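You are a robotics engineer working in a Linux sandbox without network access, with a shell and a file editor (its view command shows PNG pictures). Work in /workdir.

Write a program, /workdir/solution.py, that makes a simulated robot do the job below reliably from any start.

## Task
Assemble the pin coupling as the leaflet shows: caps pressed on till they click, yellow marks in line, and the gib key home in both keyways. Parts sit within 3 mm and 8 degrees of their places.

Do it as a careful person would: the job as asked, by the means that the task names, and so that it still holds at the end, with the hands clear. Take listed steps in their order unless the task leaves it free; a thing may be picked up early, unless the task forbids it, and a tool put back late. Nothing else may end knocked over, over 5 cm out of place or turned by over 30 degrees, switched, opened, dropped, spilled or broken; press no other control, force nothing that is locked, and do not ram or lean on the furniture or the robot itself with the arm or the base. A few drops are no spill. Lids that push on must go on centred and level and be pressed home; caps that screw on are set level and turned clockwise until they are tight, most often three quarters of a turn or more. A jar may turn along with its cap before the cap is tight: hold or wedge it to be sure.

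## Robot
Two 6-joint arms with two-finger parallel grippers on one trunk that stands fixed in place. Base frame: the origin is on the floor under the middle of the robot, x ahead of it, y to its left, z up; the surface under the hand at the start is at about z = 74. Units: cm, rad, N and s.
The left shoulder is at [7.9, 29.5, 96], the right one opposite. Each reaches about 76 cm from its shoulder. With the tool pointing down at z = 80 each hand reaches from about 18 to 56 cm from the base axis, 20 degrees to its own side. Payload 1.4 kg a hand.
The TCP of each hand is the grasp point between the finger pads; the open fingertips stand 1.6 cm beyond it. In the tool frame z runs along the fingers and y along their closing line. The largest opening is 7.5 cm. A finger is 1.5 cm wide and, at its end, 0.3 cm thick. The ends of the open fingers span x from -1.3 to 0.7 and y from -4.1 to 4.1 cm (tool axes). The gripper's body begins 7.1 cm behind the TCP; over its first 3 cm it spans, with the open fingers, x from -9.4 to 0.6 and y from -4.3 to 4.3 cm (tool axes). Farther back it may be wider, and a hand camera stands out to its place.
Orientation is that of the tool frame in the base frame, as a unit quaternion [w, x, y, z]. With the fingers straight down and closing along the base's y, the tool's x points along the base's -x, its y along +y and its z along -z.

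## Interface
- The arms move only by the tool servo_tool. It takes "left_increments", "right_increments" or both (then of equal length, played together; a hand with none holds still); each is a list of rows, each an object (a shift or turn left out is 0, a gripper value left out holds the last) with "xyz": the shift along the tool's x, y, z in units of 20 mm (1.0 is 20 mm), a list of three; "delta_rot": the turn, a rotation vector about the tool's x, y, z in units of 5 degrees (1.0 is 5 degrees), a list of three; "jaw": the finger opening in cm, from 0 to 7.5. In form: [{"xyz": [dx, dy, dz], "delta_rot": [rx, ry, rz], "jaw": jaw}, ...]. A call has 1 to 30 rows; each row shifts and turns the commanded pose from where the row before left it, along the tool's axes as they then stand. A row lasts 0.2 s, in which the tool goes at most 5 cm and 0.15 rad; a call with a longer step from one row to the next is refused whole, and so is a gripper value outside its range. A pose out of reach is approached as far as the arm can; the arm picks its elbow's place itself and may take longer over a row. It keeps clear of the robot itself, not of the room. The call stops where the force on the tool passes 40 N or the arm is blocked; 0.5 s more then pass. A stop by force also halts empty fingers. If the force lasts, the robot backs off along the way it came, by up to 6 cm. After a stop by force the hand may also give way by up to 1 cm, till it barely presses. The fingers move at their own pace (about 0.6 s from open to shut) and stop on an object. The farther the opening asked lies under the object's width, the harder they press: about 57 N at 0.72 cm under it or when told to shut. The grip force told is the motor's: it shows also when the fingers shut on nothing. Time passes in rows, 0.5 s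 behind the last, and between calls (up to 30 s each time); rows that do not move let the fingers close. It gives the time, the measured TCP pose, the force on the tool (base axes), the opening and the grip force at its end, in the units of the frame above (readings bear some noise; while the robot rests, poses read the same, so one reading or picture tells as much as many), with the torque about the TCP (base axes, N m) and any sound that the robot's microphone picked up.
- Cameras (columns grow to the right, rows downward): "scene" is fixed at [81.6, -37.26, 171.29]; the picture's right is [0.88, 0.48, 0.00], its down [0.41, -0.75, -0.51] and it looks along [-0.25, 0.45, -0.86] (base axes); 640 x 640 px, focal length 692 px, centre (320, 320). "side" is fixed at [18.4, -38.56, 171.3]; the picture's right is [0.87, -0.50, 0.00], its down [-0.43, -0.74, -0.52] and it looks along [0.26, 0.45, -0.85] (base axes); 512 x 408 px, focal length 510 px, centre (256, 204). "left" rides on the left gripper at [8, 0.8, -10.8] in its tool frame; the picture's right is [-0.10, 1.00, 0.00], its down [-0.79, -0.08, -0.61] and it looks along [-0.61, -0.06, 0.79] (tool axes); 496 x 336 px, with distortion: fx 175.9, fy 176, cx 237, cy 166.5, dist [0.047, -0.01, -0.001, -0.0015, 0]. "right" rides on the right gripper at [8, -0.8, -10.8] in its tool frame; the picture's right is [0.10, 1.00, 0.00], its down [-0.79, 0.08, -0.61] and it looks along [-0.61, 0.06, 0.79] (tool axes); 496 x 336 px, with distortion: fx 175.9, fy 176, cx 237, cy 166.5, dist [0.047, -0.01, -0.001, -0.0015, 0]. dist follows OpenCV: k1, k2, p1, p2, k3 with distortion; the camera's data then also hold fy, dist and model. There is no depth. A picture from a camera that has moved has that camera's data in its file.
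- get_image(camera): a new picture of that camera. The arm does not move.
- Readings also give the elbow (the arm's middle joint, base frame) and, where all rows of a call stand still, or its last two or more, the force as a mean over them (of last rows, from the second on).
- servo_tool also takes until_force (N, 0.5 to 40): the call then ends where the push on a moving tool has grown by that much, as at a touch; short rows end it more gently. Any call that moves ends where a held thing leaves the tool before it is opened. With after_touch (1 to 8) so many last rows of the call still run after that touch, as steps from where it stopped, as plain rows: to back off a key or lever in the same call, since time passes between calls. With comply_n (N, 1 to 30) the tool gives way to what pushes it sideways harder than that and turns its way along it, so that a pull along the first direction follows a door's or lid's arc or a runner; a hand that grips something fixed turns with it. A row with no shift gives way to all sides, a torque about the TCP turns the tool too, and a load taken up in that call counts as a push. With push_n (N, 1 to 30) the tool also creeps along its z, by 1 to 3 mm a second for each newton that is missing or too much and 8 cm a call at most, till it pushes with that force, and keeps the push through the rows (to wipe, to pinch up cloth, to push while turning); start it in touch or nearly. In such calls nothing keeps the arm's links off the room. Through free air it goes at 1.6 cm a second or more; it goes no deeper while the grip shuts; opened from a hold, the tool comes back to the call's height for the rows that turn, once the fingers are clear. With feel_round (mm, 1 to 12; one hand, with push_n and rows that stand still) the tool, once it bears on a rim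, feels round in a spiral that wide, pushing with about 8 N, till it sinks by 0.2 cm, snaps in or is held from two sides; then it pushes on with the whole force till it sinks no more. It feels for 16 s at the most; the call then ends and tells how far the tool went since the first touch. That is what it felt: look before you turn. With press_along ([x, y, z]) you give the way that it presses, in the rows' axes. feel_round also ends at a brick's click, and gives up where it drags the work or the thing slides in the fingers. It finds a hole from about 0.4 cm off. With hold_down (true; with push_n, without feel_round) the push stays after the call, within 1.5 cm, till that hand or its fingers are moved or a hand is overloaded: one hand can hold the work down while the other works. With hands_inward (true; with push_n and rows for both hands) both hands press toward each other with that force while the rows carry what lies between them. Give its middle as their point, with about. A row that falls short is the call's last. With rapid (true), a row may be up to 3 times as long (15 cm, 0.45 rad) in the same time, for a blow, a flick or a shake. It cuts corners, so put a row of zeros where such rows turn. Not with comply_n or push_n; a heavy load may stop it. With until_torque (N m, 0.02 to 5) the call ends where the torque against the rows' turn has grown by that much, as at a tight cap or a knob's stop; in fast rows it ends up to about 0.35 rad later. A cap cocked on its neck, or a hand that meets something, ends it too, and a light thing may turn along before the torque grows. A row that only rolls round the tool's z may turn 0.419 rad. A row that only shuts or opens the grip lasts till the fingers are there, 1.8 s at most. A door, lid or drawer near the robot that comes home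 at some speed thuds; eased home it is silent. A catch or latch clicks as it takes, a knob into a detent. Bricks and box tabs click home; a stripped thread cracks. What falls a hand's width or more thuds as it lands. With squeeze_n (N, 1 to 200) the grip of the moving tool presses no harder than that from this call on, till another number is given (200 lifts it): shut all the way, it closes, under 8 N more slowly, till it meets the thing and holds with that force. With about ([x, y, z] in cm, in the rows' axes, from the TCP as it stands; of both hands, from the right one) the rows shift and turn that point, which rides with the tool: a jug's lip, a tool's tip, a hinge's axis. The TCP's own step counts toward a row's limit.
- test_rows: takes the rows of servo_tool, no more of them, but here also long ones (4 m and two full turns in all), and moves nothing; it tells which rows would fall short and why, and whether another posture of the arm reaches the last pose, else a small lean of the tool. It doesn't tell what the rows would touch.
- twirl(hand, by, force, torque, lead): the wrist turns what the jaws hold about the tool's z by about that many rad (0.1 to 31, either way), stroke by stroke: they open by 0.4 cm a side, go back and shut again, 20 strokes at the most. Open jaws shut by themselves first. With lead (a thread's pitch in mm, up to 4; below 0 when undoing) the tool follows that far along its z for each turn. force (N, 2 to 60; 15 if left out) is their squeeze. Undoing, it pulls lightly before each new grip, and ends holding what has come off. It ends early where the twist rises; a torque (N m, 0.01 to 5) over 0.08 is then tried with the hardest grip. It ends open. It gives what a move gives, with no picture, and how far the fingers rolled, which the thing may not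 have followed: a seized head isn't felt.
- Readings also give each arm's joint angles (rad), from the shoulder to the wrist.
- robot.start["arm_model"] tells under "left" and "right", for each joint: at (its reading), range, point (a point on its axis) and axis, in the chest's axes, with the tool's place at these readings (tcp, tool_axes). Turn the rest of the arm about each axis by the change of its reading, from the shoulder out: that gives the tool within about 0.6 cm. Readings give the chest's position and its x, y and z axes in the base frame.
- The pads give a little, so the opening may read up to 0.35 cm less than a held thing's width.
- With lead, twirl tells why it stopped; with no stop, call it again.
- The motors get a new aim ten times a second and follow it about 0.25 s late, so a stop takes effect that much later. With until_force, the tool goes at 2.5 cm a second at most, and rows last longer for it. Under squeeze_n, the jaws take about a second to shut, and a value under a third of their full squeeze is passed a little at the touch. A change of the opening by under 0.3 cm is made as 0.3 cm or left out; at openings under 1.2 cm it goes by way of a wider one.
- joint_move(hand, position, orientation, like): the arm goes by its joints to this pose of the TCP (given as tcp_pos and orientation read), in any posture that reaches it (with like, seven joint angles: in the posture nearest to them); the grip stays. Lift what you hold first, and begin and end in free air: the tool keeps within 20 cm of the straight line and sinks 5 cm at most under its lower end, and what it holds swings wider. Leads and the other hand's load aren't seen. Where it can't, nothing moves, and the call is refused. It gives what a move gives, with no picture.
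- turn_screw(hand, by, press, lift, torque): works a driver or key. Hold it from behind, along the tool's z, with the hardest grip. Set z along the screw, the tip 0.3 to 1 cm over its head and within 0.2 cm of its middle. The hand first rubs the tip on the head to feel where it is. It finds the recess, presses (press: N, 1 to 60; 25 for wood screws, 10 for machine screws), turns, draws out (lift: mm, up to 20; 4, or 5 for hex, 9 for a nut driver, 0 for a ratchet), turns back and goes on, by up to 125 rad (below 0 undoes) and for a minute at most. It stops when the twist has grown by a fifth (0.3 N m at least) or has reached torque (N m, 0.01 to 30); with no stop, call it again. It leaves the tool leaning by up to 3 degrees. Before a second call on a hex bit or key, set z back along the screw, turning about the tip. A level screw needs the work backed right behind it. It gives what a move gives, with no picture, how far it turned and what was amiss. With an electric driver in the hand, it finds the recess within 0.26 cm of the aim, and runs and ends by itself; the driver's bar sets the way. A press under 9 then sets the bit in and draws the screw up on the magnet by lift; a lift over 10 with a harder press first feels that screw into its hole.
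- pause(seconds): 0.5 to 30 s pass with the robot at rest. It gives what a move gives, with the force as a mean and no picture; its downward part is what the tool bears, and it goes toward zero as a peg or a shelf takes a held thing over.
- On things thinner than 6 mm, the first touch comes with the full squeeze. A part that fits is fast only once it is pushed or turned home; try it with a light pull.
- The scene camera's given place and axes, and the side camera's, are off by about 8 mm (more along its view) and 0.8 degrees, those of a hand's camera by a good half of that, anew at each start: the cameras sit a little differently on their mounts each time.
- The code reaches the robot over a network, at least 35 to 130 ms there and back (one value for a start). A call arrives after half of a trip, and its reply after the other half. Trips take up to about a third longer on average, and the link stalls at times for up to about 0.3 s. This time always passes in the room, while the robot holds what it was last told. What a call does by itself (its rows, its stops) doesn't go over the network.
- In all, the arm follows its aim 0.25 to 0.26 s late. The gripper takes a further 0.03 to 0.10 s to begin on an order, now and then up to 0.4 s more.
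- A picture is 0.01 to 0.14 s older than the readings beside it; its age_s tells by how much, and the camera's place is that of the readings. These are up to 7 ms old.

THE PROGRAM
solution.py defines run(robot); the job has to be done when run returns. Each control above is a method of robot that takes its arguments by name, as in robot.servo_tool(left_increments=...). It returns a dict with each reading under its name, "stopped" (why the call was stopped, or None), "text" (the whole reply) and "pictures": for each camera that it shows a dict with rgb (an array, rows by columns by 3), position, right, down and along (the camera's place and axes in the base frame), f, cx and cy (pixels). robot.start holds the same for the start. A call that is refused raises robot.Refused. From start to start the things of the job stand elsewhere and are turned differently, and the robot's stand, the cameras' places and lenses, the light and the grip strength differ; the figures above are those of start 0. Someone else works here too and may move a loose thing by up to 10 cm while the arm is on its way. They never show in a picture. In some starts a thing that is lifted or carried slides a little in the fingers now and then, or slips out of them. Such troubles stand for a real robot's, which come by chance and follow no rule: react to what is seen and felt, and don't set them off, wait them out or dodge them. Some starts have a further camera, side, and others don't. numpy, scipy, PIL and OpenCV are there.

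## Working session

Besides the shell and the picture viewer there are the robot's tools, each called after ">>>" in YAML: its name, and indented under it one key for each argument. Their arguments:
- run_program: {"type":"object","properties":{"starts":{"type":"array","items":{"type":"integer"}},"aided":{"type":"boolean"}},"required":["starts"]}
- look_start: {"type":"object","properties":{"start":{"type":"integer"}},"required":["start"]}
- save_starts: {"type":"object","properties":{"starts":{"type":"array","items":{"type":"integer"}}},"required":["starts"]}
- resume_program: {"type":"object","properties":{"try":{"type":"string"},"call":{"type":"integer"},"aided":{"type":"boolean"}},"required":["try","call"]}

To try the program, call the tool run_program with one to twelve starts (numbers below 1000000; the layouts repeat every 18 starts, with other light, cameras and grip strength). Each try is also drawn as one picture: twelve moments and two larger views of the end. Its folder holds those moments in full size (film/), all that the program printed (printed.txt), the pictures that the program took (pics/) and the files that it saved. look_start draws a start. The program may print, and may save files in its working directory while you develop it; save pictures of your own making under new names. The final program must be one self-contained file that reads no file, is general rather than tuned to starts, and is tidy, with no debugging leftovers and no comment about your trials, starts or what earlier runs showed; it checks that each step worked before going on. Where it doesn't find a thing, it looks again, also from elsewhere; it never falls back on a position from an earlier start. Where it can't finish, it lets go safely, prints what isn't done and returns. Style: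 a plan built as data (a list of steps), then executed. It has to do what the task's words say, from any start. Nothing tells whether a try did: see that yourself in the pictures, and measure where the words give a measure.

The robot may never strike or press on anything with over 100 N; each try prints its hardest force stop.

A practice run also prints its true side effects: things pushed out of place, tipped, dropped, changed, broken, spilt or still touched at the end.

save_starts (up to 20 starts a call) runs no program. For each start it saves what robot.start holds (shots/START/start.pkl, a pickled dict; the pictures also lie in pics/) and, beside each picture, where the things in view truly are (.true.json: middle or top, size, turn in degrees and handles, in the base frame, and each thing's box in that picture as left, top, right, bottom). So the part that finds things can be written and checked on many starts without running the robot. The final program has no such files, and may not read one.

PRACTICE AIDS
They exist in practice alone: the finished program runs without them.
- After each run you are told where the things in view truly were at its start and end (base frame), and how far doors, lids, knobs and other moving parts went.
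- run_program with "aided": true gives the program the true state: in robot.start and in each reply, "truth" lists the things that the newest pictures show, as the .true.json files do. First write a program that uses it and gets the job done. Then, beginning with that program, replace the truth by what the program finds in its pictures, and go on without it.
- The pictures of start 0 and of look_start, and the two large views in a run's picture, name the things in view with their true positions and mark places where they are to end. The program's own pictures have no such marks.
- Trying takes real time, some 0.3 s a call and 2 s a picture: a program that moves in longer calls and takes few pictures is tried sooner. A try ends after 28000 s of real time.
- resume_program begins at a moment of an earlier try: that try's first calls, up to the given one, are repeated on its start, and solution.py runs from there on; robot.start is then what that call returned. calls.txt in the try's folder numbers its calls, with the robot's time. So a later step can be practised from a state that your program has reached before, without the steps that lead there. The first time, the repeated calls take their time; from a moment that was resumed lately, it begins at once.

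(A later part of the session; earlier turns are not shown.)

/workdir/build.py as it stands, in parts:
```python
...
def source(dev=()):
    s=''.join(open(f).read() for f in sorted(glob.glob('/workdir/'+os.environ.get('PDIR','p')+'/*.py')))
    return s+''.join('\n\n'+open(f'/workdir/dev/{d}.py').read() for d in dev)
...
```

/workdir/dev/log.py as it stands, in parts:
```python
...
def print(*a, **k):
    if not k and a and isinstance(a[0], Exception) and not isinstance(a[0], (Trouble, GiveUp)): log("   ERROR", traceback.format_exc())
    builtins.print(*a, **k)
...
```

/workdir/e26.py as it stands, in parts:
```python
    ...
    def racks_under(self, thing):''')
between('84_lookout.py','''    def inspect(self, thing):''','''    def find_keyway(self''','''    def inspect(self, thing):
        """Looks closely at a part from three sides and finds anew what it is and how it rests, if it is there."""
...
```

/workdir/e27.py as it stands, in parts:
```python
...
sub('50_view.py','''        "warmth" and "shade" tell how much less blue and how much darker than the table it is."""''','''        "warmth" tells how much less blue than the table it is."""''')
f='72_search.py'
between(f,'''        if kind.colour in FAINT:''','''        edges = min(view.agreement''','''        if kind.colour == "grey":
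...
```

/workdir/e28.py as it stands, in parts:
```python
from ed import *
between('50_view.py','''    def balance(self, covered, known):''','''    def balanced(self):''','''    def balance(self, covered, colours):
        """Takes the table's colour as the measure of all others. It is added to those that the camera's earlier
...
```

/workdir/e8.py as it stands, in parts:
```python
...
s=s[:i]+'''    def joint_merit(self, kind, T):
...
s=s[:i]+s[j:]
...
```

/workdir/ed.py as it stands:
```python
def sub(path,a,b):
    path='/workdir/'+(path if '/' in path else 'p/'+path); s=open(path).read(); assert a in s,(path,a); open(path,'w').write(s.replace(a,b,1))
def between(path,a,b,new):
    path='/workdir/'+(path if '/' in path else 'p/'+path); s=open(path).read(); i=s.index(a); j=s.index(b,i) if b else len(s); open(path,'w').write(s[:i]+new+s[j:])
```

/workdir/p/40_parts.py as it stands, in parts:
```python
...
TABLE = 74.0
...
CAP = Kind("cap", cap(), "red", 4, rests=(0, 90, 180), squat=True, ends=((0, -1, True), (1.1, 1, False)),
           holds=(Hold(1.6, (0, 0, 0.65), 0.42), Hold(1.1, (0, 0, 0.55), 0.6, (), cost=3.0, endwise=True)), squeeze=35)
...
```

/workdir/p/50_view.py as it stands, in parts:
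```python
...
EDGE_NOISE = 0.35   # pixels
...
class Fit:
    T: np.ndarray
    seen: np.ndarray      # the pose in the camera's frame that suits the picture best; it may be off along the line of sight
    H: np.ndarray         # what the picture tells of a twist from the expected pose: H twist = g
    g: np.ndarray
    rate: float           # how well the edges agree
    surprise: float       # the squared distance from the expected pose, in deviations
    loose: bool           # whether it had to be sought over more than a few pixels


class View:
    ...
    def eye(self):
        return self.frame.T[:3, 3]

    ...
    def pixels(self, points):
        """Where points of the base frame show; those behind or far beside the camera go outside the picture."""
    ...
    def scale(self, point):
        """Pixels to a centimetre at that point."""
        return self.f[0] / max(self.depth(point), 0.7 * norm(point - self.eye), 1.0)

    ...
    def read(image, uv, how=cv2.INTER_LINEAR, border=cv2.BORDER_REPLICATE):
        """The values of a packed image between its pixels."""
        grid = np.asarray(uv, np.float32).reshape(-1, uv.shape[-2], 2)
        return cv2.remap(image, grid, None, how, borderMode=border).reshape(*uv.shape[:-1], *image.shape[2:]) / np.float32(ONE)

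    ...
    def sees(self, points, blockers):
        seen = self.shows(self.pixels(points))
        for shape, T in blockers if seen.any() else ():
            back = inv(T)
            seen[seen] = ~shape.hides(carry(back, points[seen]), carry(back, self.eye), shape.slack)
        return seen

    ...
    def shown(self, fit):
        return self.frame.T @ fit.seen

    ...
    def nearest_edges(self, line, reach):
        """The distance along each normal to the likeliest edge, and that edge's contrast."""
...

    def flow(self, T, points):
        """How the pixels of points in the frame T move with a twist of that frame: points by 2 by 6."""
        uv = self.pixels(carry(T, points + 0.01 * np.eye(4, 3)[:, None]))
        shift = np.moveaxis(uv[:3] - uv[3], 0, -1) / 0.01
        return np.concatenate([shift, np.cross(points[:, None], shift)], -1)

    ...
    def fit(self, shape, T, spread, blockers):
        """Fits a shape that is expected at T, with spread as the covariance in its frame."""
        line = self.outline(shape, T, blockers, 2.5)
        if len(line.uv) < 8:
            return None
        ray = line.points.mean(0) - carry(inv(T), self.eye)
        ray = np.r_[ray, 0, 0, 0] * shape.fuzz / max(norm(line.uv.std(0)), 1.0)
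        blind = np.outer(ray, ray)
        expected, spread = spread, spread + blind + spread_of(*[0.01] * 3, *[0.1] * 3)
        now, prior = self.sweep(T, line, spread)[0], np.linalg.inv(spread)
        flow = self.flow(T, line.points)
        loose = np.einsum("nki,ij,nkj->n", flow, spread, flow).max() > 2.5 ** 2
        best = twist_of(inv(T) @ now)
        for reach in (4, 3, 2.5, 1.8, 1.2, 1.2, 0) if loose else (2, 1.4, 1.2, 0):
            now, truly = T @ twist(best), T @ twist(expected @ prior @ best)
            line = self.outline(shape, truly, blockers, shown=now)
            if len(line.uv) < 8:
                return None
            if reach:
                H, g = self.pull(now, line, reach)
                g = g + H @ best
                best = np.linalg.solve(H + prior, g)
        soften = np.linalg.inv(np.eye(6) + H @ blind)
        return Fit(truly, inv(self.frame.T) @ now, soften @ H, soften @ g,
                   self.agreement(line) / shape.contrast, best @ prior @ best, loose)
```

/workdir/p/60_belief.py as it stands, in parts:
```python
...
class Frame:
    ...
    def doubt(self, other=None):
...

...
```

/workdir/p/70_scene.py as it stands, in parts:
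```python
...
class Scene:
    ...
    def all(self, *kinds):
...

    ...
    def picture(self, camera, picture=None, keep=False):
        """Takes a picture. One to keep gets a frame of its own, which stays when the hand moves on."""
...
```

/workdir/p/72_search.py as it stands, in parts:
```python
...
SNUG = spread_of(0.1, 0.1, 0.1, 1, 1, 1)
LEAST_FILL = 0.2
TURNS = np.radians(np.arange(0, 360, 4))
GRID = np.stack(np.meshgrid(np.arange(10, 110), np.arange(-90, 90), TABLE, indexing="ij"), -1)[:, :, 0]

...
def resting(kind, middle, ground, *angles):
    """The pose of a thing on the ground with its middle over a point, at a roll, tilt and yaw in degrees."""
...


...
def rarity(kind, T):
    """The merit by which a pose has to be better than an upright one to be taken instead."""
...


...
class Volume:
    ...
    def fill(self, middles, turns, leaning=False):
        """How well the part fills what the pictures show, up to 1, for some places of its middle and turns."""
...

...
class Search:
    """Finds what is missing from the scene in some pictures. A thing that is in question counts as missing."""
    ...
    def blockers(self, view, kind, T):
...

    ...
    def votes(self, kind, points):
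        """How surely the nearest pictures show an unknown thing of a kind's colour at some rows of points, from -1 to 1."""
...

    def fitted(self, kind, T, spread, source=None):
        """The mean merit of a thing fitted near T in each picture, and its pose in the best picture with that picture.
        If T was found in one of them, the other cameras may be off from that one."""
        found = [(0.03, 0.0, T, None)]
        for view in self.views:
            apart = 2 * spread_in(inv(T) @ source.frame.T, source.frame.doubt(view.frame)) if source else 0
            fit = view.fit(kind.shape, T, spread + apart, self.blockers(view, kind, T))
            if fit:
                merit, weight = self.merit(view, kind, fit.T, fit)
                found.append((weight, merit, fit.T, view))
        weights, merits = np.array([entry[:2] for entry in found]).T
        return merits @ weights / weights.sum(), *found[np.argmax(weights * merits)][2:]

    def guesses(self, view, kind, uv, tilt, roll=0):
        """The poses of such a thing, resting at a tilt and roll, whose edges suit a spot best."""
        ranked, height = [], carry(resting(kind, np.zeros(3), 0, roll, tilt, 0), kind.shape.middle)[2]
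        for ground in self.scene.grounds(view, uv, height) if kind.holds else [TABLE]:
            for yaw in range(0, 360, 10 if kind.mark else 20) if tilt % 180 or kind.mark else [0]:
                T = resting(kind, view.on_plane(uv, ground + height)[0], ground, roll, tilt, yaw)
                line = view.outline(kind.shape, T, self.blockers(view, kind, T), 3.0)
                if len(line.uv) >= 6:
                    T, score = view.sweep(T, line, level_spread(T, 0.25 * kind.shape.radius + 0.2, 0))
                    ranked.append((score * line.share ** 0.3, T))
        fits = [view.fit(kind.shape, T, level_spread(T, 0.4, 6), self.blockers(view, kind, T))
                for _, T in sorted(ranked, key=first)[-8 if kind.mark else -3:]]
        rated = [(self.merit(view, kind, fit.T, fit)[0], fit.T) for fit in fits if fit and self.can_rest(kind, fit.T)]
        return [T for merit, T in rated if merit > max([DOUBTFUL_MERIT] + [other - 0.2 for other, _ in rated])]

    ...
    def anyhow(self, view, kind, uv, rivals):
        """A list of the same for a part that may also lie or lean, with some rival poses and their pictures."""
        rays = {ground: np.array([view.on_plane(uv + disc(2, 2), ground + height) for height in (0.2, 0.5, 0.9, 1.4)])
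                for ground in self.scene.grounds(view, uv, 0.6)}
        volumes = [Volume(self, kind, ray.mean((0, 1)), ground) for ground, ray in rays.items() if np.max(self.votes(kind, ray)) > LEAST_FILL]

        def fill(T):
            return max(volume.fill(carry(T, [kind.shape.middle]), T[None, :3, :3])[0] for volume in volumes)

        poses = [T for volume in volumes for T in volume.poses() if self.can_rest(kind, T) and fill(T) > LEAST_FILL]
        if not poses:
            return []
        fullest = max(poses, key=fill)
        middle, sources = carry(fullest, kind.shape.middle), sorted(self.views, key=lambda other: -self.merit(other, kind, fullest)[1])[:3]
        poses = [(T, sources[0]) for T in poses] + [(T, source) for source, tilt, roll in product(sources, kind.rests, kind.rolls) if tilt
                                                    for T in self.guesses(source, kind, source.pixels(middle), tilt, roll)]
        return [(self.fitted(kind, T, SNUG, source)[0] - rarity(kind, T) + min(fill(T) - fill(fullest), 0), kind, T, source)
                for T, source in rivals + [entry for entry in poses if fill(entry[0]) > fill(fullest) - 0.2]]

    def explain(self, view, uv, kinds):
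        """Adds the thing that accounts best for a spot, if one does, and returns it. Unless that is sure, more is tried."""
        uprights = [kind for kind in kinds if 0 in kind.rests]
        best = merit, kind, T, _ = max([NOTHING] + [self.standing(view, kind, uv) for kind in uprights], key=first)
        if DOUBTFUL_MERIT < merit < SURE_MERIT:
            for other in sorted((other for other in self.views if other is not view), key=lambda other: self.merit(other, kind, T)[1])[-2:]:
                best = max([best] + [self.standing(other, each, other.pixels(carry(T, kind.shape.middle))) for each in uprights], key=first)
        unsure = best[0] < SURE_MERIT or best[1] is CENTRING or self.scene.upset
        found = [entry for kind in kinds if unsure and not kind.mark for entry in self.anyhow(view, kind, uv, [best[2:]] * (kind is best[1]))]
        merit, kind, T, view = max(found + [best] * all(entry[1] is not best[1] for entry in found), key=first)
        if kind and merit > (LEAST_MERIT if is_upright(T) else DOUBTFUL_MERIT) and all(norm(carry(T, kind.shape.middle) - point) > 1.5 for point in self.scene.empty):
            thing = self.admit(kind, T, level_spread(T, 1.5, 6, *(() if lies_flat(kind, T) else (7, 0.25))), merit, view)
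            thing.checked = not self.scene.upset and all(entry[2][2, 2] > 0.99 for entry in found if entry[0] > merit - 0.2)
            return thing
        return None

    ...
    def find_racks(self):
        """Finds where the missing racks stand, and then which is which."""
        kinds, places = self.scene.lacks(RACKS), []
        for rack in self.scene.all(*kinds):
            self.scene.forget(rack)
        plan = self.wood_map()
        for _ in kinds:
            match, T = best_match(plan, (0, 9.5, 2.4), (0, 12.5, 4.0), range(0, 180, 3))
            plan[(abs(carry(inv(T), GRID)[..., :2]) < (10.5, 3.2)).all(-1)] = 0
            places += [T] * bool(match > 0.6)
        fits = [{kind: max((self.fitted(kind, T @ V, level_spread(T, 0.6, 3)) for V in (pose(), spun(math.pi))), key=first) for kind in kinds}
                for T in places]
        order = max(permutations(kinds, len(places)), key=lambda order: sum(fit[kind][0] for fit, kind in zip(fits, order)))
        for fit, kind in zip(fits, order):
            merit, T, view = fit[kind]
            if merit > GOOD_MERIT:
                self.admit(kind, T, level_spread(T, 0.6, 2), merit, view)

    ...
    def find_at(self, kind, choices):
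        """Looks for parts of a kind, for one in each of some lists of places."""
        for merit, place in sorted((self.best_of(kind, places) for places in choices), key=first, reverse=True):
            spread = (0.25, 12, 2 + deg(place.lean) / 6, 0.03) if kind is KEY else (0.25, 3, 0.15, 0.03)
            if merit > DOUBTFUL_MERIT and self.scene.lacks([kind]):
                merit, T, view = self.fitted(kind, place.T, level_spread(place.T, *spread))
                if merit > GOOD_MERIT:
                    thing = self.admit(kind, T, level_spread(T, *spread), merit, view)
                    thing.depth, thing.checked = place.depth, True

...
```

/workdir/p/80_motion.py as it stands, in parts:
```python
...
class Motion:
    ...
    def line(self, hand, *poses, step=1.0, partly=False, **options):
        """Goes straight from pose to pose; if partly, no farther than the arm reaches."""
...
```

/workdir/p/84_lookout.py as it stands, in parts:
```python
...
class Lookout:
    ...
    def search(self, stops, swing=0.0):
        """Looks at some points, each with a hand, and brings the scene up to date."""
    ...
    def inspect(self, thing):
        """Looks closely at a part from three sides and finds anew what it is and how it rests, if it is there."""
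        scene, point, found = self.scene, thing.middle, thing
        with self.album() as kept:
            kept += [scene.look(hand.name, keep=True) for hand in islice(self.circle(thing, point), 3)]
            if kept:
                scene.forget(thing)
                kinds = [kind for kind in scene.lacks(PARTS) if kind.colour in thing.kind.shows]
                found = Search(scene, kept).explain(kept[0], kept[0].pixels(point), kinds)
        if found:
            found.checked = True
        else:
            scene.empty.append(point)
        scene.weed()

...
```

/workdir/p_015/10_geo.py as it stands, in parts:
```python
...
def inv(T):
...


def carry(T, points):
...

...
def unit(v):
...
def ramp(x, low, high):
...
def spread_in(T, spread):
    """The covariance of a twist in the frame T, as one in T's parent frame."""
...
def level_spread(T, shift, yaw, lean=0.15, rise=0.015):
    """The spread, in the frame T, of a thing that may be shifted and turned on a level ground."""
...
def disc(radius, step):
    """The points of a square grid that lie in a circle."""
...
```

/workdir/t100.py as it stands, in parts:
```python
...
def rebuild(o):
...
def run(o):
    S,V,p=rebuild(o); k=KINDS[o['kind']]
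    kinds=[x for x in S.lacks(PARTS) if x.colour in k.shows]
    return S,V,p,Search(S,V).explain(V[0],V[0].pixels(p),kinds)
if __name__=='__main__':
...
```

```bash
cd /workdir; cat > e29.py <<'EOF'
from ed import *
sub('50_view.py','''    loose: bool           # whether it had to be sought over more than a few pixels
''','''    loose: bool           # whether it had to be sought over more than a few pixels
    line: Outline
''')
sub('50_view.py','''best @ prior @ best, loose)''','''best @ prior @ best, loose, line)''')
sub('50_view.py','''    def flow(self, T, points):''','''    def closeness(self, line):
        """The share of an outline that is within a fraction of a pixel of an edge, where there is one."""
        off, contrast = self.nearest_edges(line, 1.5)
        weights = line.weights * np.minimum(contrast / 0.09, 1) ** 2
        return weights @ np.exp(-0.5 * (off / EDGE_NOISE) ** 2) / (weights.sum() + 1)

    def flow(self, T, points):''')
between('72_search.py','    def fitted(self, kind, T, spread, source=None):','    def guesses(','''    def fitted(self, kind, T, spread, source=None):
        """The mean merit and closeness of a thing fitted near T in each picture, and its pose in the best picture with
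        that picture. If T was found in one of them, the other cameras may be off from that one."""
        found = [(0.03, 0.0, 0.0, T, None)]
        for view in self.views:
            apart = 2 * spread_in(inv(T) @ source.frame.T, source.frame.doubt(view.frame)) if source else 0
            fit = view.fit(kind.shape, T, spread + apart, self.blockers(view, kind, T))
            if fit:
                merit, weight = self.merit(view, kind, fit.T, fit)
                found.append((weight, merit, view.closeness(fit.line), fit.T, view))
        weights, merits, closeness = np.array([entry[:3] for entry in found]).T
        return merits @ weights / weights.sum(), closeness @ weights / weights.sum(), *found[np.argmax(weights * merits)][3:]

''')
between('72_search.py','''        return [(self.fitted(kind, T, SNUG, source)[0] - rarity''','    def explain(','''        poses = rivals + [entry for entry in poses if fill(entry[0]) > fill(fullest) - 0.2]
        merits, closeness = np.array([self.fitted(kind, T, SNUG, source)[:2] for T, source in poses]).T
        merits += CLOSE_WORTH * closeness + [min(fill(T) - fill(fullest), 0) - rarity(kind, T) for T, _ in poses]
        return [(merit - CLOSE_WORTH * closeness[merits.argmax()], kind, *entry) for merit, entry in zip(merits, poses)]

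    def centred(self, kind, point):
        """The middle of what shows a kind's colour round a point."""
        offsets = disc(2.4, 0.2) @ np.eye(2, 3)
        weights = (np.maximum(self.votes(kind, point + offsets[None])[0], 0) + 1e-3) * np.exp(-(offsets ** 2).sum(1) / 3)
        return point + weights @ offsets / weights.sum()

''')
sub('72_search.py','LEAST_FILL = 0.2\n','LEAST_FILL = 0.2\nCLOSE_WORTH = 1.5     # of closeness against merit, in telling one pose of a part from another\n')
sub('72_search.py','            merit, T, view = fit[kind]','            merit, _, T, view = fit[kind]')
sub('72_search.py','merit, T, view = self.fitted(kind, place.T','merit, _, T, view = self.fitted(kind, place.T')
sub('84_lookout.py','''                found = Search(scene, kept).explain(kept[0], kept[0].pixels(point), kinds)''','''                search = Search(scene, kept)
                found = search.explain(kept[0], kept[0].pixels(search.centred(thing.kind, point)), kinds)''')
sub('./t100.py','Search(S,V).explain(V[0],V[0].pixels(p),kinds)','Search(S,V).explain(V[0],V[0].pixels(Search(S,V).centred(k,p)),kinds)')
EOF
for k in buffer pin "centring piece" shaft; do python3 t100.py "$k" > "v/old_${k%% *}.txt"; done; python3 e29.py; python3 t100.py cap | awk '{print $1, $(NF-6), $(NF-5), $(NF-4)}' | tr '\n' ';'
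```

```text
0 1.75, 180, 166,;1 1.84, 180, 6,;2 1.8, 180, -129,;3 1.81, 180, -88,;4 1.59, 90, -100,;5 [ 37.4 -15.4;6 1.55, 90, -96,;7 1.43, 90, 141,;8 [ 42.7 -25.3;9 1.52, 90, 103,;10 1.56, 90, -115,;11 1.7, 90, -121,;12 1.51, 90, -143,;13 1.63, 90, -118,;14 1.76, 180, -136,;15 1.78, 180, 93,;16 1.66, 90, -172,;17 1.56, 90, -78,;18 1.59, 90, -78,;19 1.7, 180, -70,;20 1.74, 180, -25,;21 1.84, 180, 107,;22 1.67, 90, -159,;23 1.42, 90, -87,;24 1.46, 90, -110,;25 1.48, 90, 106,;26 1.52, 90, 101,;27 1.58, 90, 154,;28 1.71, 90, 153,;29 1.87, 180, -31,;30 1.77, 180, -140,;31 1.73, 90, -53,;32 1.79, 90, -129,;33 1.75, 90, 100,;34 1.58, 90, 60,;35 1.62, 90, 43,;36 1.86, 180, -132,;37 1.76, 180, 122,;38 1.69, 90, 8,;39 1.48, 90, -87,;40 1.35, 90, -96,;41 612 [54.6 -6.4;42 1.64, 180, -62,;43 1.54, 180, -56,;
```

```bash
cd /workdir; cat > t104.py <<'EOF'
from t100 import *
L=[o for o in I if o['kind']=='cap']
Y={4:-100,6:-96,7:141,9:103,10:-115,11:-121,12:37,13:60,16:-172,17:-78,18:-78,22:-159,23:-87,24:-110,25:106,26:101,27:154,28:153,31:-53,32:-129,33:100,34:60,35:43,38:12,39:-87,40:-96}
out=[]
for i in list(Y)+[0,14,19,20,29,36,42]:
    S,V,p=rebuild(L[i]); s=Search(S,V); m=s.centred(CAP,p)
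    T=resting(CAP,m,TABLE,0,90,Y[i]) if i in Y else resting(CAP,m,TABLE,0,180,0)
    for j,v in enumerate(V):
        fit=v.fit(CAP.shape,T,level_spread(T,0.4,5,1,0.15),[]); sh=v.shown(fit)
        for z,up,holed in CAP.ends:
            wide=up*unit(carry(inv(sh),v.eye)-z*Z)[2]*v.scale(m)
            if wide>1.5:
                rd=lambda P:v.read(v.tones,v.pixels(carry(sh,np.c_[P,np.full(len(P),z)])))[:,0]
                mid,ring,big=rd(disc(.15,.15)),rd(0.55*unit(disc(1.5,1)[[0,1,2,3,5,6,7,8]])),rd(disc(.3,.1))
                out.append((holed,round(wide,1),i,j,round(1-mid.mean()/np.median(ring),2),round(1-big.min()/np.median(ring),2),round(np.ptp(big)/np.median(ring),2)))
for h in (True,False):
    print(h,' '.join(f"{w}:{i}({a:.2f},{b:.2f},{c:.2f})".replace('0.','.') for hh,w,i,j,a,b,c in sorted(out) if hh==h))
EOF
python3 t104.py
```

```text
True 1.9:33(.06,.26,.31) 2.1:40(.24,.32,.22) 2.2:24(.14,.22,.17) 2.3:16(.60,.68,.30) 2.3:38(.47,.58,.30) 2.5:13(.02,.19,.23) 2.7:12(.47,.66,.60) 2.7:39(.26,.38,.22) 2.8:4(.21,.31,.23) 2.8:6(.13,.29,.23) 2.8:12(-.05,.21,.41) 3.1:22(.50,.59,.38) 3.8:25(.28,.42,.47) 3.9:11(.76,.85,.38) 3.9:23(.24,.35,.23) 4.0:25(.27,.39,.24) 4.3:31(.63,.77,.53) 4.4:38(.20,.49,.71) 4.5:28(.70,.82,.52) 4.9:7(.53,.67,.49) 5.3:35(.26,.64,.89) 5.4:18(.45,.69,.65) 5.8:17(.37,.65,.70) 5.9:31(.53,.69,.83) 6.1:19(.64,.77,.56) 6.5:0(.69,.76,.40) 6.5:10(.77,.84,.48) 6.9:0(.73,.82,.50) 7.3:9(.45,.60,.66) 7.5:34(.59,.70,.74) 7.8:26(.45,.55,.43) 8.6:36(.84,.87,.35) 8.7:36(.89,.92,.29) 8.8:19(.79,.83,.45) 8.8:19(.68,.77,.51) 8.8:29(.73,.83,.51) 8.8:42(.60,.71,.68) 8.9:14(.84,.88,.29) 8.9:20(.62,.74,.60) 8.9:36(.63,.68,.48) 9.0:42(.71,.78,.46) 9.4:0(.84,.88,.45) 9.5:14(.76,.83,.21) 9.5:20(.68,.76,.41) 9.9:29(.35,.72,.49) 9.9:29(.84,.87,.33) 1.0:20(.41,.60,.30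) 1.1:42(.34,.59,.39) 1.3:14(.31,.66,.45)
False 1.7:32(.05,.08,.10) 2.6:27(.26,.31,.10) 2.9:28(.11,.19,.16) 3.5:13(.11,.18,.14) 3.5:34(-.01,.06,.13) 3.7:34(.04,.09,.07) 3.8:40(.16,.20,.20) 3.9:28(.11,.27,.27) 4.4:9(.13,.22,.17) 4.5:4(.07,.17,.19) 4.6:11(.00,.07,.14) 5.0:25(.12,.16,.11) 5.1:26(.10,.16,.10) 5.2:27(.22,.34,.30) 5.3:7(.02,.15,.23) 5.6:6(.03,.11,.15) 5.7:12(.06,.10,.07) 5.7:27(.04,.10,.12) 5.8:4(.09,.14,.16) 5.9:10(.04,.17,.19) 6.2:16(.01,.11,.15) 6.4:11(.02,.11,.16) 6.5:32(-.02,.02,.07) 6.8:24(.00,.04,.07) 7.0:17(.07,.11,.07) 7.0:18(.02,.06,.10) 7.1:35(-.02,.06,.13) 7.2:23(.03,.07,.07) 7.3:22(.00,.05,.06) 7.3:31(-.01,.06,.11) 7.3:40(.03,.09,.09) 7.7:38(.07,.12,.14) 7.8:33(-.04,.06,.13) 7.9:39(.05,.11,.09)
```

```bash
cd /workdir; cat > e30.py <<'EOF'
from ed import *
between('72_search.py','        for z, up, holed in kind.ends:','        return merit, line.share','''        for z, up, holed in kind.ends:
            face = np.vstack([0.55 * unit(disc(1.5, 1)[[0, 1, 2, 3, 5, 6, 7, 8]]), disc(0.25, 0.125)]) @ np.eye(2, 3) + z * Z
            wide = up * unit(carry(inv(shown), view.eye) - z * Z)[2] * view.scale(T[:3, 3])
            if wide > 2 and view.sees(carry(T, face), blockers).all():
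                ring, middle = np.split(view.read(view.tones, view.pixels(carry(shown, face)))[:, 0], [8])
                merit -= 0.55 * ramp(wide, 2, 4.5) * abs(ramp(1 - middle.min() / np.median(ring), 0.18, 0.42) - holed)
''')
EOF
python3 e30.py; python3 t100.py cap | awk '{print $1, $(NF-6), $(NF-5), $(NF-4)}' | tr '\n' ';'; for k in buffer pin "centring piece" shaft; do python3 t100.py "$k" > "v/new_${k%% *}.txt"; done; for k in buffer pin centring shaft; do echo; echo $k; paste -d'|' <(sed -E 's/.*-> //; s/, \[.*//' v/old_$k.txt) <(sed -E 's/.*-> //; s/, \[.*//' v/new_$k.txt) | sed -E "s/\('[a-z ]+', //g; s/ [0-9]+s//g" | awk '{printf "%d: %s; ", NR-1, $0}'; done
```

```text
0 1.75, 180, 166,;1 1.84, 180, 6,;2 1.8, 180, -129,;3 1.81, 180, -88,;4 1.58, 90, -96,;5 [ 37.4 -15.4;6 1.53, 90, -98,;7 1.43, 90, 141,;8 [ 42.7 -25.3;9 1.52, 90, 103,;10 1.56, 90, -115,;11 1.7, 90, -121,;12 1.54, 90, 36,;13 1.65, 90, 59,;14 1.79, 180, -136,;15 1.78, 180, 93,;16 1.66, 90, -172,;17 1.56, 90, -78,;18 1.59, 90, -78,;19 1.7, 180, -70,;20 1.74, 180, -25,;21 1.84, 180, 107,;22 1.67, 90, -159,;23 1.41, 90, -87,;24 1.46, 90, -110,;25 1.48, 90, 106,;26 1.52, 90, 101,;27 1.5, 90, 154,;28 1.7, 90, 153,;29 1.87, 180, -31,;30 1.77, 180, -140,;31 1.73, 90, -53,;32 1.79, 90, -129,;33 1.74, 90, 100,;34 1.58, 90, 60,;35 1.66, 90, 45,;36 1.86, 180, -132,;37 1.76, 180, 122,;38 1.76, 90, 8,;39 1.49, 90, -87,;40 1.35, 90, -96,;41 612 [54.6 -6.4;42 1.64, 180, -62,;43 1.54, 180, -56,;
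buffer
0: 1.71, 90, 93|1.71, 90, 93; 1: 1.84, 0, -65|1.84, 0, -73; 2: 1.73, 90, 80|1.7, 90, 80; 3: 1.62, 0, 106|1.63, 90, -98; 4: 1.76, 90, -88|1.75, 90, -88; 5: 1.76, 90, -81|1.76, 90, -81; 6: 1.87, 90, 123|1.87, 90, 123; 7: 1.73, 90, -138|1.73, 90, -138; 8: 1.81, 90, -36|1.8, 90, -37; 9: 1.75, 90, 146|1.74, 90, 146; 10: 1.74, 90, -23|1.73, 90, -23; 11: 1.81, 90, -79|1.81, 90, -79; 12: 1.68, 90, -41|1.68, 90, -41; 
pin
0: 1.36, 99, -22|1.35, 98, -22; 1: 1.47, 98, -60|1.47, 98, -60; 2: 1.38, 98, -59|1.38, 98, -59; 3: 1.34, 99, -60|1.32, 98, -60; 4: 1.35, 99, 144|1.36, 98, 144; 5: 1.39, 98, 157|1.38, 99, 157; 6: 1.43, 99, -117|1.43, 99, -117; 7: 1.48, 99, -60|1.48, 99, -60; 8: 1.48, 98, -82|1.46, 99, -82; 9: 1.51, 99, -85|1.47, 98, -85; 10: 1.33, 90, 21|1.34, 90, 28; 11: 1.51, 98, 149|1.53, 98, 149; 12: 1.41, 98, -173|1.4, 98, -173; 13: 1.29, 81, 165|1.28, 99, -16; 14: None|None; 15: 1.44, 99, 16|1.44, 99, 16; 16: 1.38, 99, 159|1.37, 99, 158; 17: 1.44, 98, -72|1.42, 98, -73; 18: 1.32, 98, -73|1.33, 98, -74; 19: 1.22, 77, 6|1.23, 77, 6; 20: 1.47, 0, -65|1.47, 0, -65; 21: None|None; 22: 1.42, 98, -53|1.42, 98, -53; 23: 1.75, 0, -125|1.75, 0, -123; 24: 1.25, 99, -153|1.25, 99, -154; 25: None|None; 26: 1.25, 99, -154|1.25, 99, -154; 27: 1.36, 90, 24|1.33, 90, 20; 28: 1.53, 98, 112|1.52, 98, 112; 29: None|None; 30: None|None; 31: 1.36, 98, 135|1.36, 99, 135; 32: 1.36, 99, 29|1.36, 98, 29; 33: 1.37, 99, 42|1.37, 99, 42; 34: None|None; 35: 1.41, 98, 15|1.41, 98, 15; 36: 1.44, 98, -30|1.44, 98, -30; 
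centring
0: 1.58, 43, -122|1.57, 43, -120; 1: 1.71, 0, 174|1.71, 0, 172; 2: 1.79, 0, -74|1.79, 0, -76; 3: 1.8, 0, -176|1.8, 0, -176; 4: 1.4, 43, 20|1.39, 43, 19; 5: 1.47, 90, 150|1.47, 90, 150; 6: 1.69, 0, 167|1.68, 0, -165; 7: 1.69, 0, 174|1.69, 1, 100; 8: 1.8, 0, 165|1.79, 0, -166; 9: 1.66, 43, -167|1.65, 43, -163; 10: 1.83, 0, -66|1.83, 0, -60; 11: 1.71, 0, -93|1.71, 0, -91; 12: 1.71, 0, -155|1.71, 0, -147; 13: 1.67, 0, -169|1.67, 0, -167; 14: 1.64, 0, -151|1.64, 0, -158; 
shaft
0: 1.6, 90, 109|1.57, 90, -71; 1: 1.5, 90, -52|1.5, 90, -52; 2: 1.53, 90, 47|1.53, 90, 47; 3: 1.63, 90, 49|1.59, 90, -131; 4: 1.6, 90, 102|1.48, 90, -79; 5: 1.6, 90, 81|1.63, 90, 85; 6: 1.61, 90, 104|1.6, 90, -77; 7: 1.25, 90, -162|1.25, 90, -162; 8: 1.54, 90, -98|1.51, 90, -98; 9: 1.71, 90, -95|1.71, 90, -95; 10: 1.57, 0, -19|1.57, 0, -21; 11: None|None; 12: 1.59, 0, -41|1.59, 0, -39; 13: None|None; 14: None|None; 15: None|None; 16: 1.59, 90, 141|1.58, 90, 141; 17: 1.57, 90, 37|1.57, 90, 37; 18: 1.46, 90, -26|1.54, 90, 155; 19: 1.53, 90, 156|1.53, 90, 156; 
```

```bash
cd /workdir; cat p/76_grips.py
```

```text
# ---------------------------------------------------------------- choosing grips

TILTS = np.radians([-32, -25, -15, -5, 5, 15, 25, 33, 40, 46, 51, 55, 58, 62])
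SPINS = [spun(rad(angle)) for angle in range(0, 360, 15)]
KEY_SPINS = [spun(rad(angle)) for angle in range(-45, 46, 15)]     # closing fingers turn the key in a round hole
ASKEW = np.radians([0, 22, -22])                                   # and a part that lies
MARGINS = {0.7: 0.0, 0.45: 0.3, 0.25: 1.0}     # room between an open finger and the part, and its cost
REGRIP_COST, RETRY_COST = 4.0, 3.0
TIPPED = 29     # degrees from which a squat part falls back to rest


@dataclass(eq=False)
class Grip:
    hold: Hold
    local: np.ndarray     # the part's pose in the tool frame


@dataclass(eq=False)
class Stance:
    """How a hand stands to a part that it takes or puts down."""
    cost: float
    hand: Hand
    grip: Grip
    variant: np.ndarray   # a turn of the part that makes no difference to the job
    opening: float
    lift: float           # how much higher the part and the open fingers are free

    def tool(self, P):
        return P @ self.variant @ inv(self.grip.local)


@dataclass
class Route:
    """A grip for a part and the seat that it takes the part to, with the cost of the whole way."""
    cost: float = math.inf
    pick: Stance = None
    seat: Seat = None


def pad_point(tilt, rise):
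    """The point of a pad that is to meet a part, that high over the pad's lowest corner."""
    ahead, _, up = attitude(0, tilt)
    outline = np.array([(PAD_NEAR, 0, -4), (PAD_NEAR, 0, PAD_END), (PAD_FAR, 0, PAD_END), (pad_far_edge(-4), 0, -4)])
    u, h = outline @ ahead, outline @ up
    k = h.argmin()
    near, far = np.interp(h[k] + rise, h[k::-1], u[k::-1]), np.interp(h[k] + rise, h[k:], u[k:])
    return up * (h[k] + rise) + ahead * min((near + far) / 2, near + 0.6)


def pinching(point, heading, tilt, rise):
    R = attitude(heading, tilt)
    return pose(point - R @ pad_point(tilt, rise), R)


def fingertips(T):
    """The height of the fingers' lowest corner."""
    return carry(T, [(PAD_NEAR, 0, PAD_END), (PAD_FAR, 0, PAD_END)])[:, 2].min()


def variants_of(kind):
    return [pose()] if kind.keyed else SPINS


def is_sound(kind, grip):
    """Whether the fingers meet the part with their pads alone."""
    loose, tight = (kind.shape.distance(carry(inv(grip.local), hand_points(grip.hold.width + more))).min() for more in (0.2, -0.4))
    return tight < 0.02 < loose


@lru_cache(maxsize=20)
def upright_grips(kind):
    grips = [Grip(hold, inv(pinching(hold.pinch, rad(heading), tilt, hold.rise)))
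             for hold in kind.holds for heading in hold.headings for tilt in TILTS]
    return [grip for grip in grips if is_sound(kind, grip)]


def lying_grips(kind, P):
    """The grips for a part that doesn't stand, each with the end of it that is to come up."""
    ground, grips = carry(P, kind.shape.corners)[:, 2].min(), []
    ends = [pose()] + [pose(2 * kind.shape.middle[2] * Z, turn(math.pi * Y))] * kind.two_way
    headings = azimuth(P[:3, 2]) + np.radians([0, 180] if P[2, 2] > -0.9 else np.arange(0, 360, 30))
    for hold in [hold for hold in kind.holds if abs(P[2, 2]) < 0.3 or not hold.endwise]:
        for V in ends[:1 if hold.pinch[2] == kind.shape.middle[2] else 2]:
            point = carry(P @ V, hold.pinch)
            rises = {min(rise, point[2] - ground - 0.14) for rise in (0.65, 0.4)}
            variants = [inv(P) @ pose(point) @ spun(angle) @ pose(-point) @ P @ V for angle in ASKEW[:1 if hold.endwise else 3]]
            grips += [(Grip(hold, inv(pinching(point, heading + hold.endwise * math.pi / 2, tilt, rise)) @ P @ V), variants)
                      for heading, tilt, rise in product(headings, TILTS, rises)]
    return [(grip, variants) for grip, variants in grips if is_sound(kind, grip)]


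def hover_of(hand, T, height):
    """The pose that high over a tool's pose, drawn back along the fingers' gap as far as it has to be."""
    behind = unit(np.cross(Z, T[:3, 1]))
    hovers = [shifted(T, height * Z + back * behind) for back in (0, 1, 2.5, 4)]
    return next((hover for hover in hovers if hand.leeway_at(angles_of(hand.side, hover)) > 0.02), hovers[0])


def awkwardness(hand, T, depth, least):
    """What speaks against a tool pose from which the hand also has to rise by depth."""
    q = angles_of(hand.side, T)
    spare = hand.leeway_at(q)
    if spare > least:
        spare = min(spare, hand.leeway_at(angles_of(hand.side, shifted(T, (depth + 0.4) * Z))))
    if spare <= least:
        return math.inf
    return 0.12 / (spare + 0.02) + ((tilt_of(T) - rad(15)) / rad(35)) ** 2 + 0.1 * q[5] ** 2


class Planner:
    """Finds how to bring one part to a seat: at once, or by way of places where it is gripped anew."""

    def __init__(self, scene, thing, care=1.0):
        self.scene, self.thing, self.kind, self.room = scene, thing, thing.kind, Room(scene, thing, care)
        self.least_leeway = 0.02 * care

    def stance(self, hand, grip, P, variants, depth):
        """The best way to have the part at P in that grip, or None."""
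        best, tools = None, P @ np.array(variants) @ inv(grip.local)
        clear = (tools[:, 2, :3] @ hand_points(grip.hold.width).T + tools[:, 2, 3:]).min(1) > TABLE
        tools, variants = tools[clear], list(compress(variants, clear))
        wider = [2.2 * abs(V[1, 0]) * (self.kind is KEY) + 1.8 * norm(V[:2, 2]) for V in variants]
        costs = [awkwardness(hand, T, depth, self.least_leeway) + grip.hold.cost + more * (1 if is_upright(P) else 4) + RETRY_COST * self.scene.failures(hand, T)
                 for T, more in zip(tools, wider)]
        for i in np.argsort(costs):
            if costs[i] >= (best.cost if best else math.inf):
                break
            lift = max(depth, carry(P, self.kind.shape.corners)[:, 2].max() - fingertips(tools[i])) + 1.2
            hover = hover_of(hand, tools[i], lift)
            for margin, cost in MARGINS.items() if hand.leeway_at(angles_of(hand.side, hover)) > self.least_leeway else ():
                opening = grip.hold.width + 2 * margin + wider[i]
                gap = self.room.hand_gap(tools[i], opening)
                if gap > 0 and all(self.room.hand_gap(T, opening) > 0 for T in (hover, (hover + tools[i]) / 2)):
                    cost += costs[i] + 4 * max(0.25 - gap, 0)
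                    if not best or cost < best.cost:
                        best = Stance(cost, hand, grip, variants[i], opening, lift)
                    break
        return best

    def picks(self, P, depth, variants=None):
        """The ways to take the part from a pose, the best first."""
        if is_upright(P):
            grips = [(grip, variants or variants_of(self.kind)) for grip in upright_grips(self.kind)]
        else:
            grips = lying_grips(self.kind, P)
        stances = [self.stance(hand, grip, P, variants, depth) for hand in self.scene.hands.values() for grip, variants in grips]
        return sorted(filter(None, stances), key=lambda stance: stance.cost)

    def put(self, hand, grip, seat, short=0.0):
        """The best way to have the part in a seat, or that much short of it."""
        stance = self.stance(hand, grip, seat.over(short), variants_of(self.kind), max(seat.depth - short, 0))
        if stance and seat.lean:
            leant = self.stance(hand, grip, seat.leant().over(short), [stance.variant], 0)
            return leant and replace(leant, cost=(leant.cost + stance.cost) / 2, lift=max(leant.lift, stance.lift))
        return stance and replace(stance, lift=stance.lift + short)

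    def leg(self, picks, seat, limit=math.inf):
        """The best route to a seat with one of some grips; it has no grip if none costs less than the limit."""
        best = Route()
        for pick in picks:
            if pick.cost >= min(best.cost, limit):
                break
            put = self.put(pick.hand, pick.grip, seat)
            if put and pick.cost + put.cost < min(best.cost, limit):
                best = Route(pick.cost + put.cost, pick, seat)
        return best

    @cached_property
    def free_spots(self):
        """Points on the table with room for the part, those that both hands reach best first."""
        around = disc(max(self.kind.shape.radius + 2, 4), 0.5)
        around, spots = np.c_[around, np.full(len(around), 0.7)], []
        grid = [np.array([x, y, TABLE]) for x in range(24, 62, 2) for y in range(-40, 41, 2)]
        for p in sorted(grid, key=lambda p: sum((norm(p - root_of(side)) - 42) ** 2 for side in SIDES.values())):
            if (len(spots) < 12 and all(norm(p - q) > 7 for q in spots)
                    and (norm(self.scene.bare - p, axis=1) < 4).sum() > 40 and self.room.gap(p + around, 0.0) > 0.1):
                spots.append(p)
        return spots

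    def stands(self, anyhow=False):
        """Places where the part can stand for a while, the safest first."""
        places = sockets_for(self.scene, self.kind, self.thing)
        if 0 in self.kind.rests or anyhow:
            places += [Seat(None, pose(p)) for p in self.free_spots]
        return [replace(seat, local=seat.local @ V) for seat in places for V in (SPINS[::2] if self.kind.keyed else [pose()])]

    def on_table(self, tilts, spots):
        return [Seat(None, resting(self.kind, p, TABLE, *angles)) for p in spots for angles in product(self.kind.rolls, tilts, range(0, 360, 30))]

    def beds(self):
        """Places where it can lie, or from which it falls on its side."""
        tilts = [tilt for tilt in self.kind.rests if 0 < abs(tilt) < 180] + [90 + TIPPED] * (180 in self.kind.rests)
        return self.on_table(tilts, self.free_spots)

    def by_stand(self, picks, seat, best):
        """The best route to a seat by way of a stand, unless another one is better."""
        lasts = self.picks(seat.T, seat.depth)[:40]
        for stand in self.stands():
            extra = REGRIP_COST + 4 * (self.kind is PIN and not stand.rims)
            second = self.leg(lasts, replace(stand.leant(), lean=0), best.cost - extra - picks[0].cost)
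            first = self.leg(picks[:40], stand, best.cost - extra - second.cost) if second.pick else Route()
            if first.pick:
                best = replace(first, cost=first.cost + second.cost + extra)
        return best

    def to_stand(self, picks):
        """A route that brings a lying part to stand, if need be after laying it down elsewhere."""
        stands = self.stands() + self.on_table([TIPPED] * self.kind.squat, self.free_spots[:3])
        best = Route()
        for stand in stands:
            best = min(best, self.leg(picks, stand, best.cost), key=lambda route: route.cost)
        firsts = () if best.pick else sorted((self.leg(picks[:30], bed) for bed in self.beds()), key=lambda route: route.cost)
        for first in [route for route in firsts[:20] if route.pick]:
            seconds = self.picks(first.seat.T, 0.0)
            if any(self.leg(seconds, stand).pick for stand in stands):
                return first
        return best

    def route(self, seat):
        thing, best = self.thing, Route()
        picks = self.picks(thing.T, thing.depth, KEY_SPINS if self.kind is KEY and thing.depth < 2 else None)
        if picks and thing.turn_known:
            best = self.leg(picks, seat)
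            if best.cost > REGRIP_COST + 2:
                best = self.by_stand(picks, seat, best)
        return self.to_stand(picks) if picks and not best.pick and not is_upright(thing.T) else best
```

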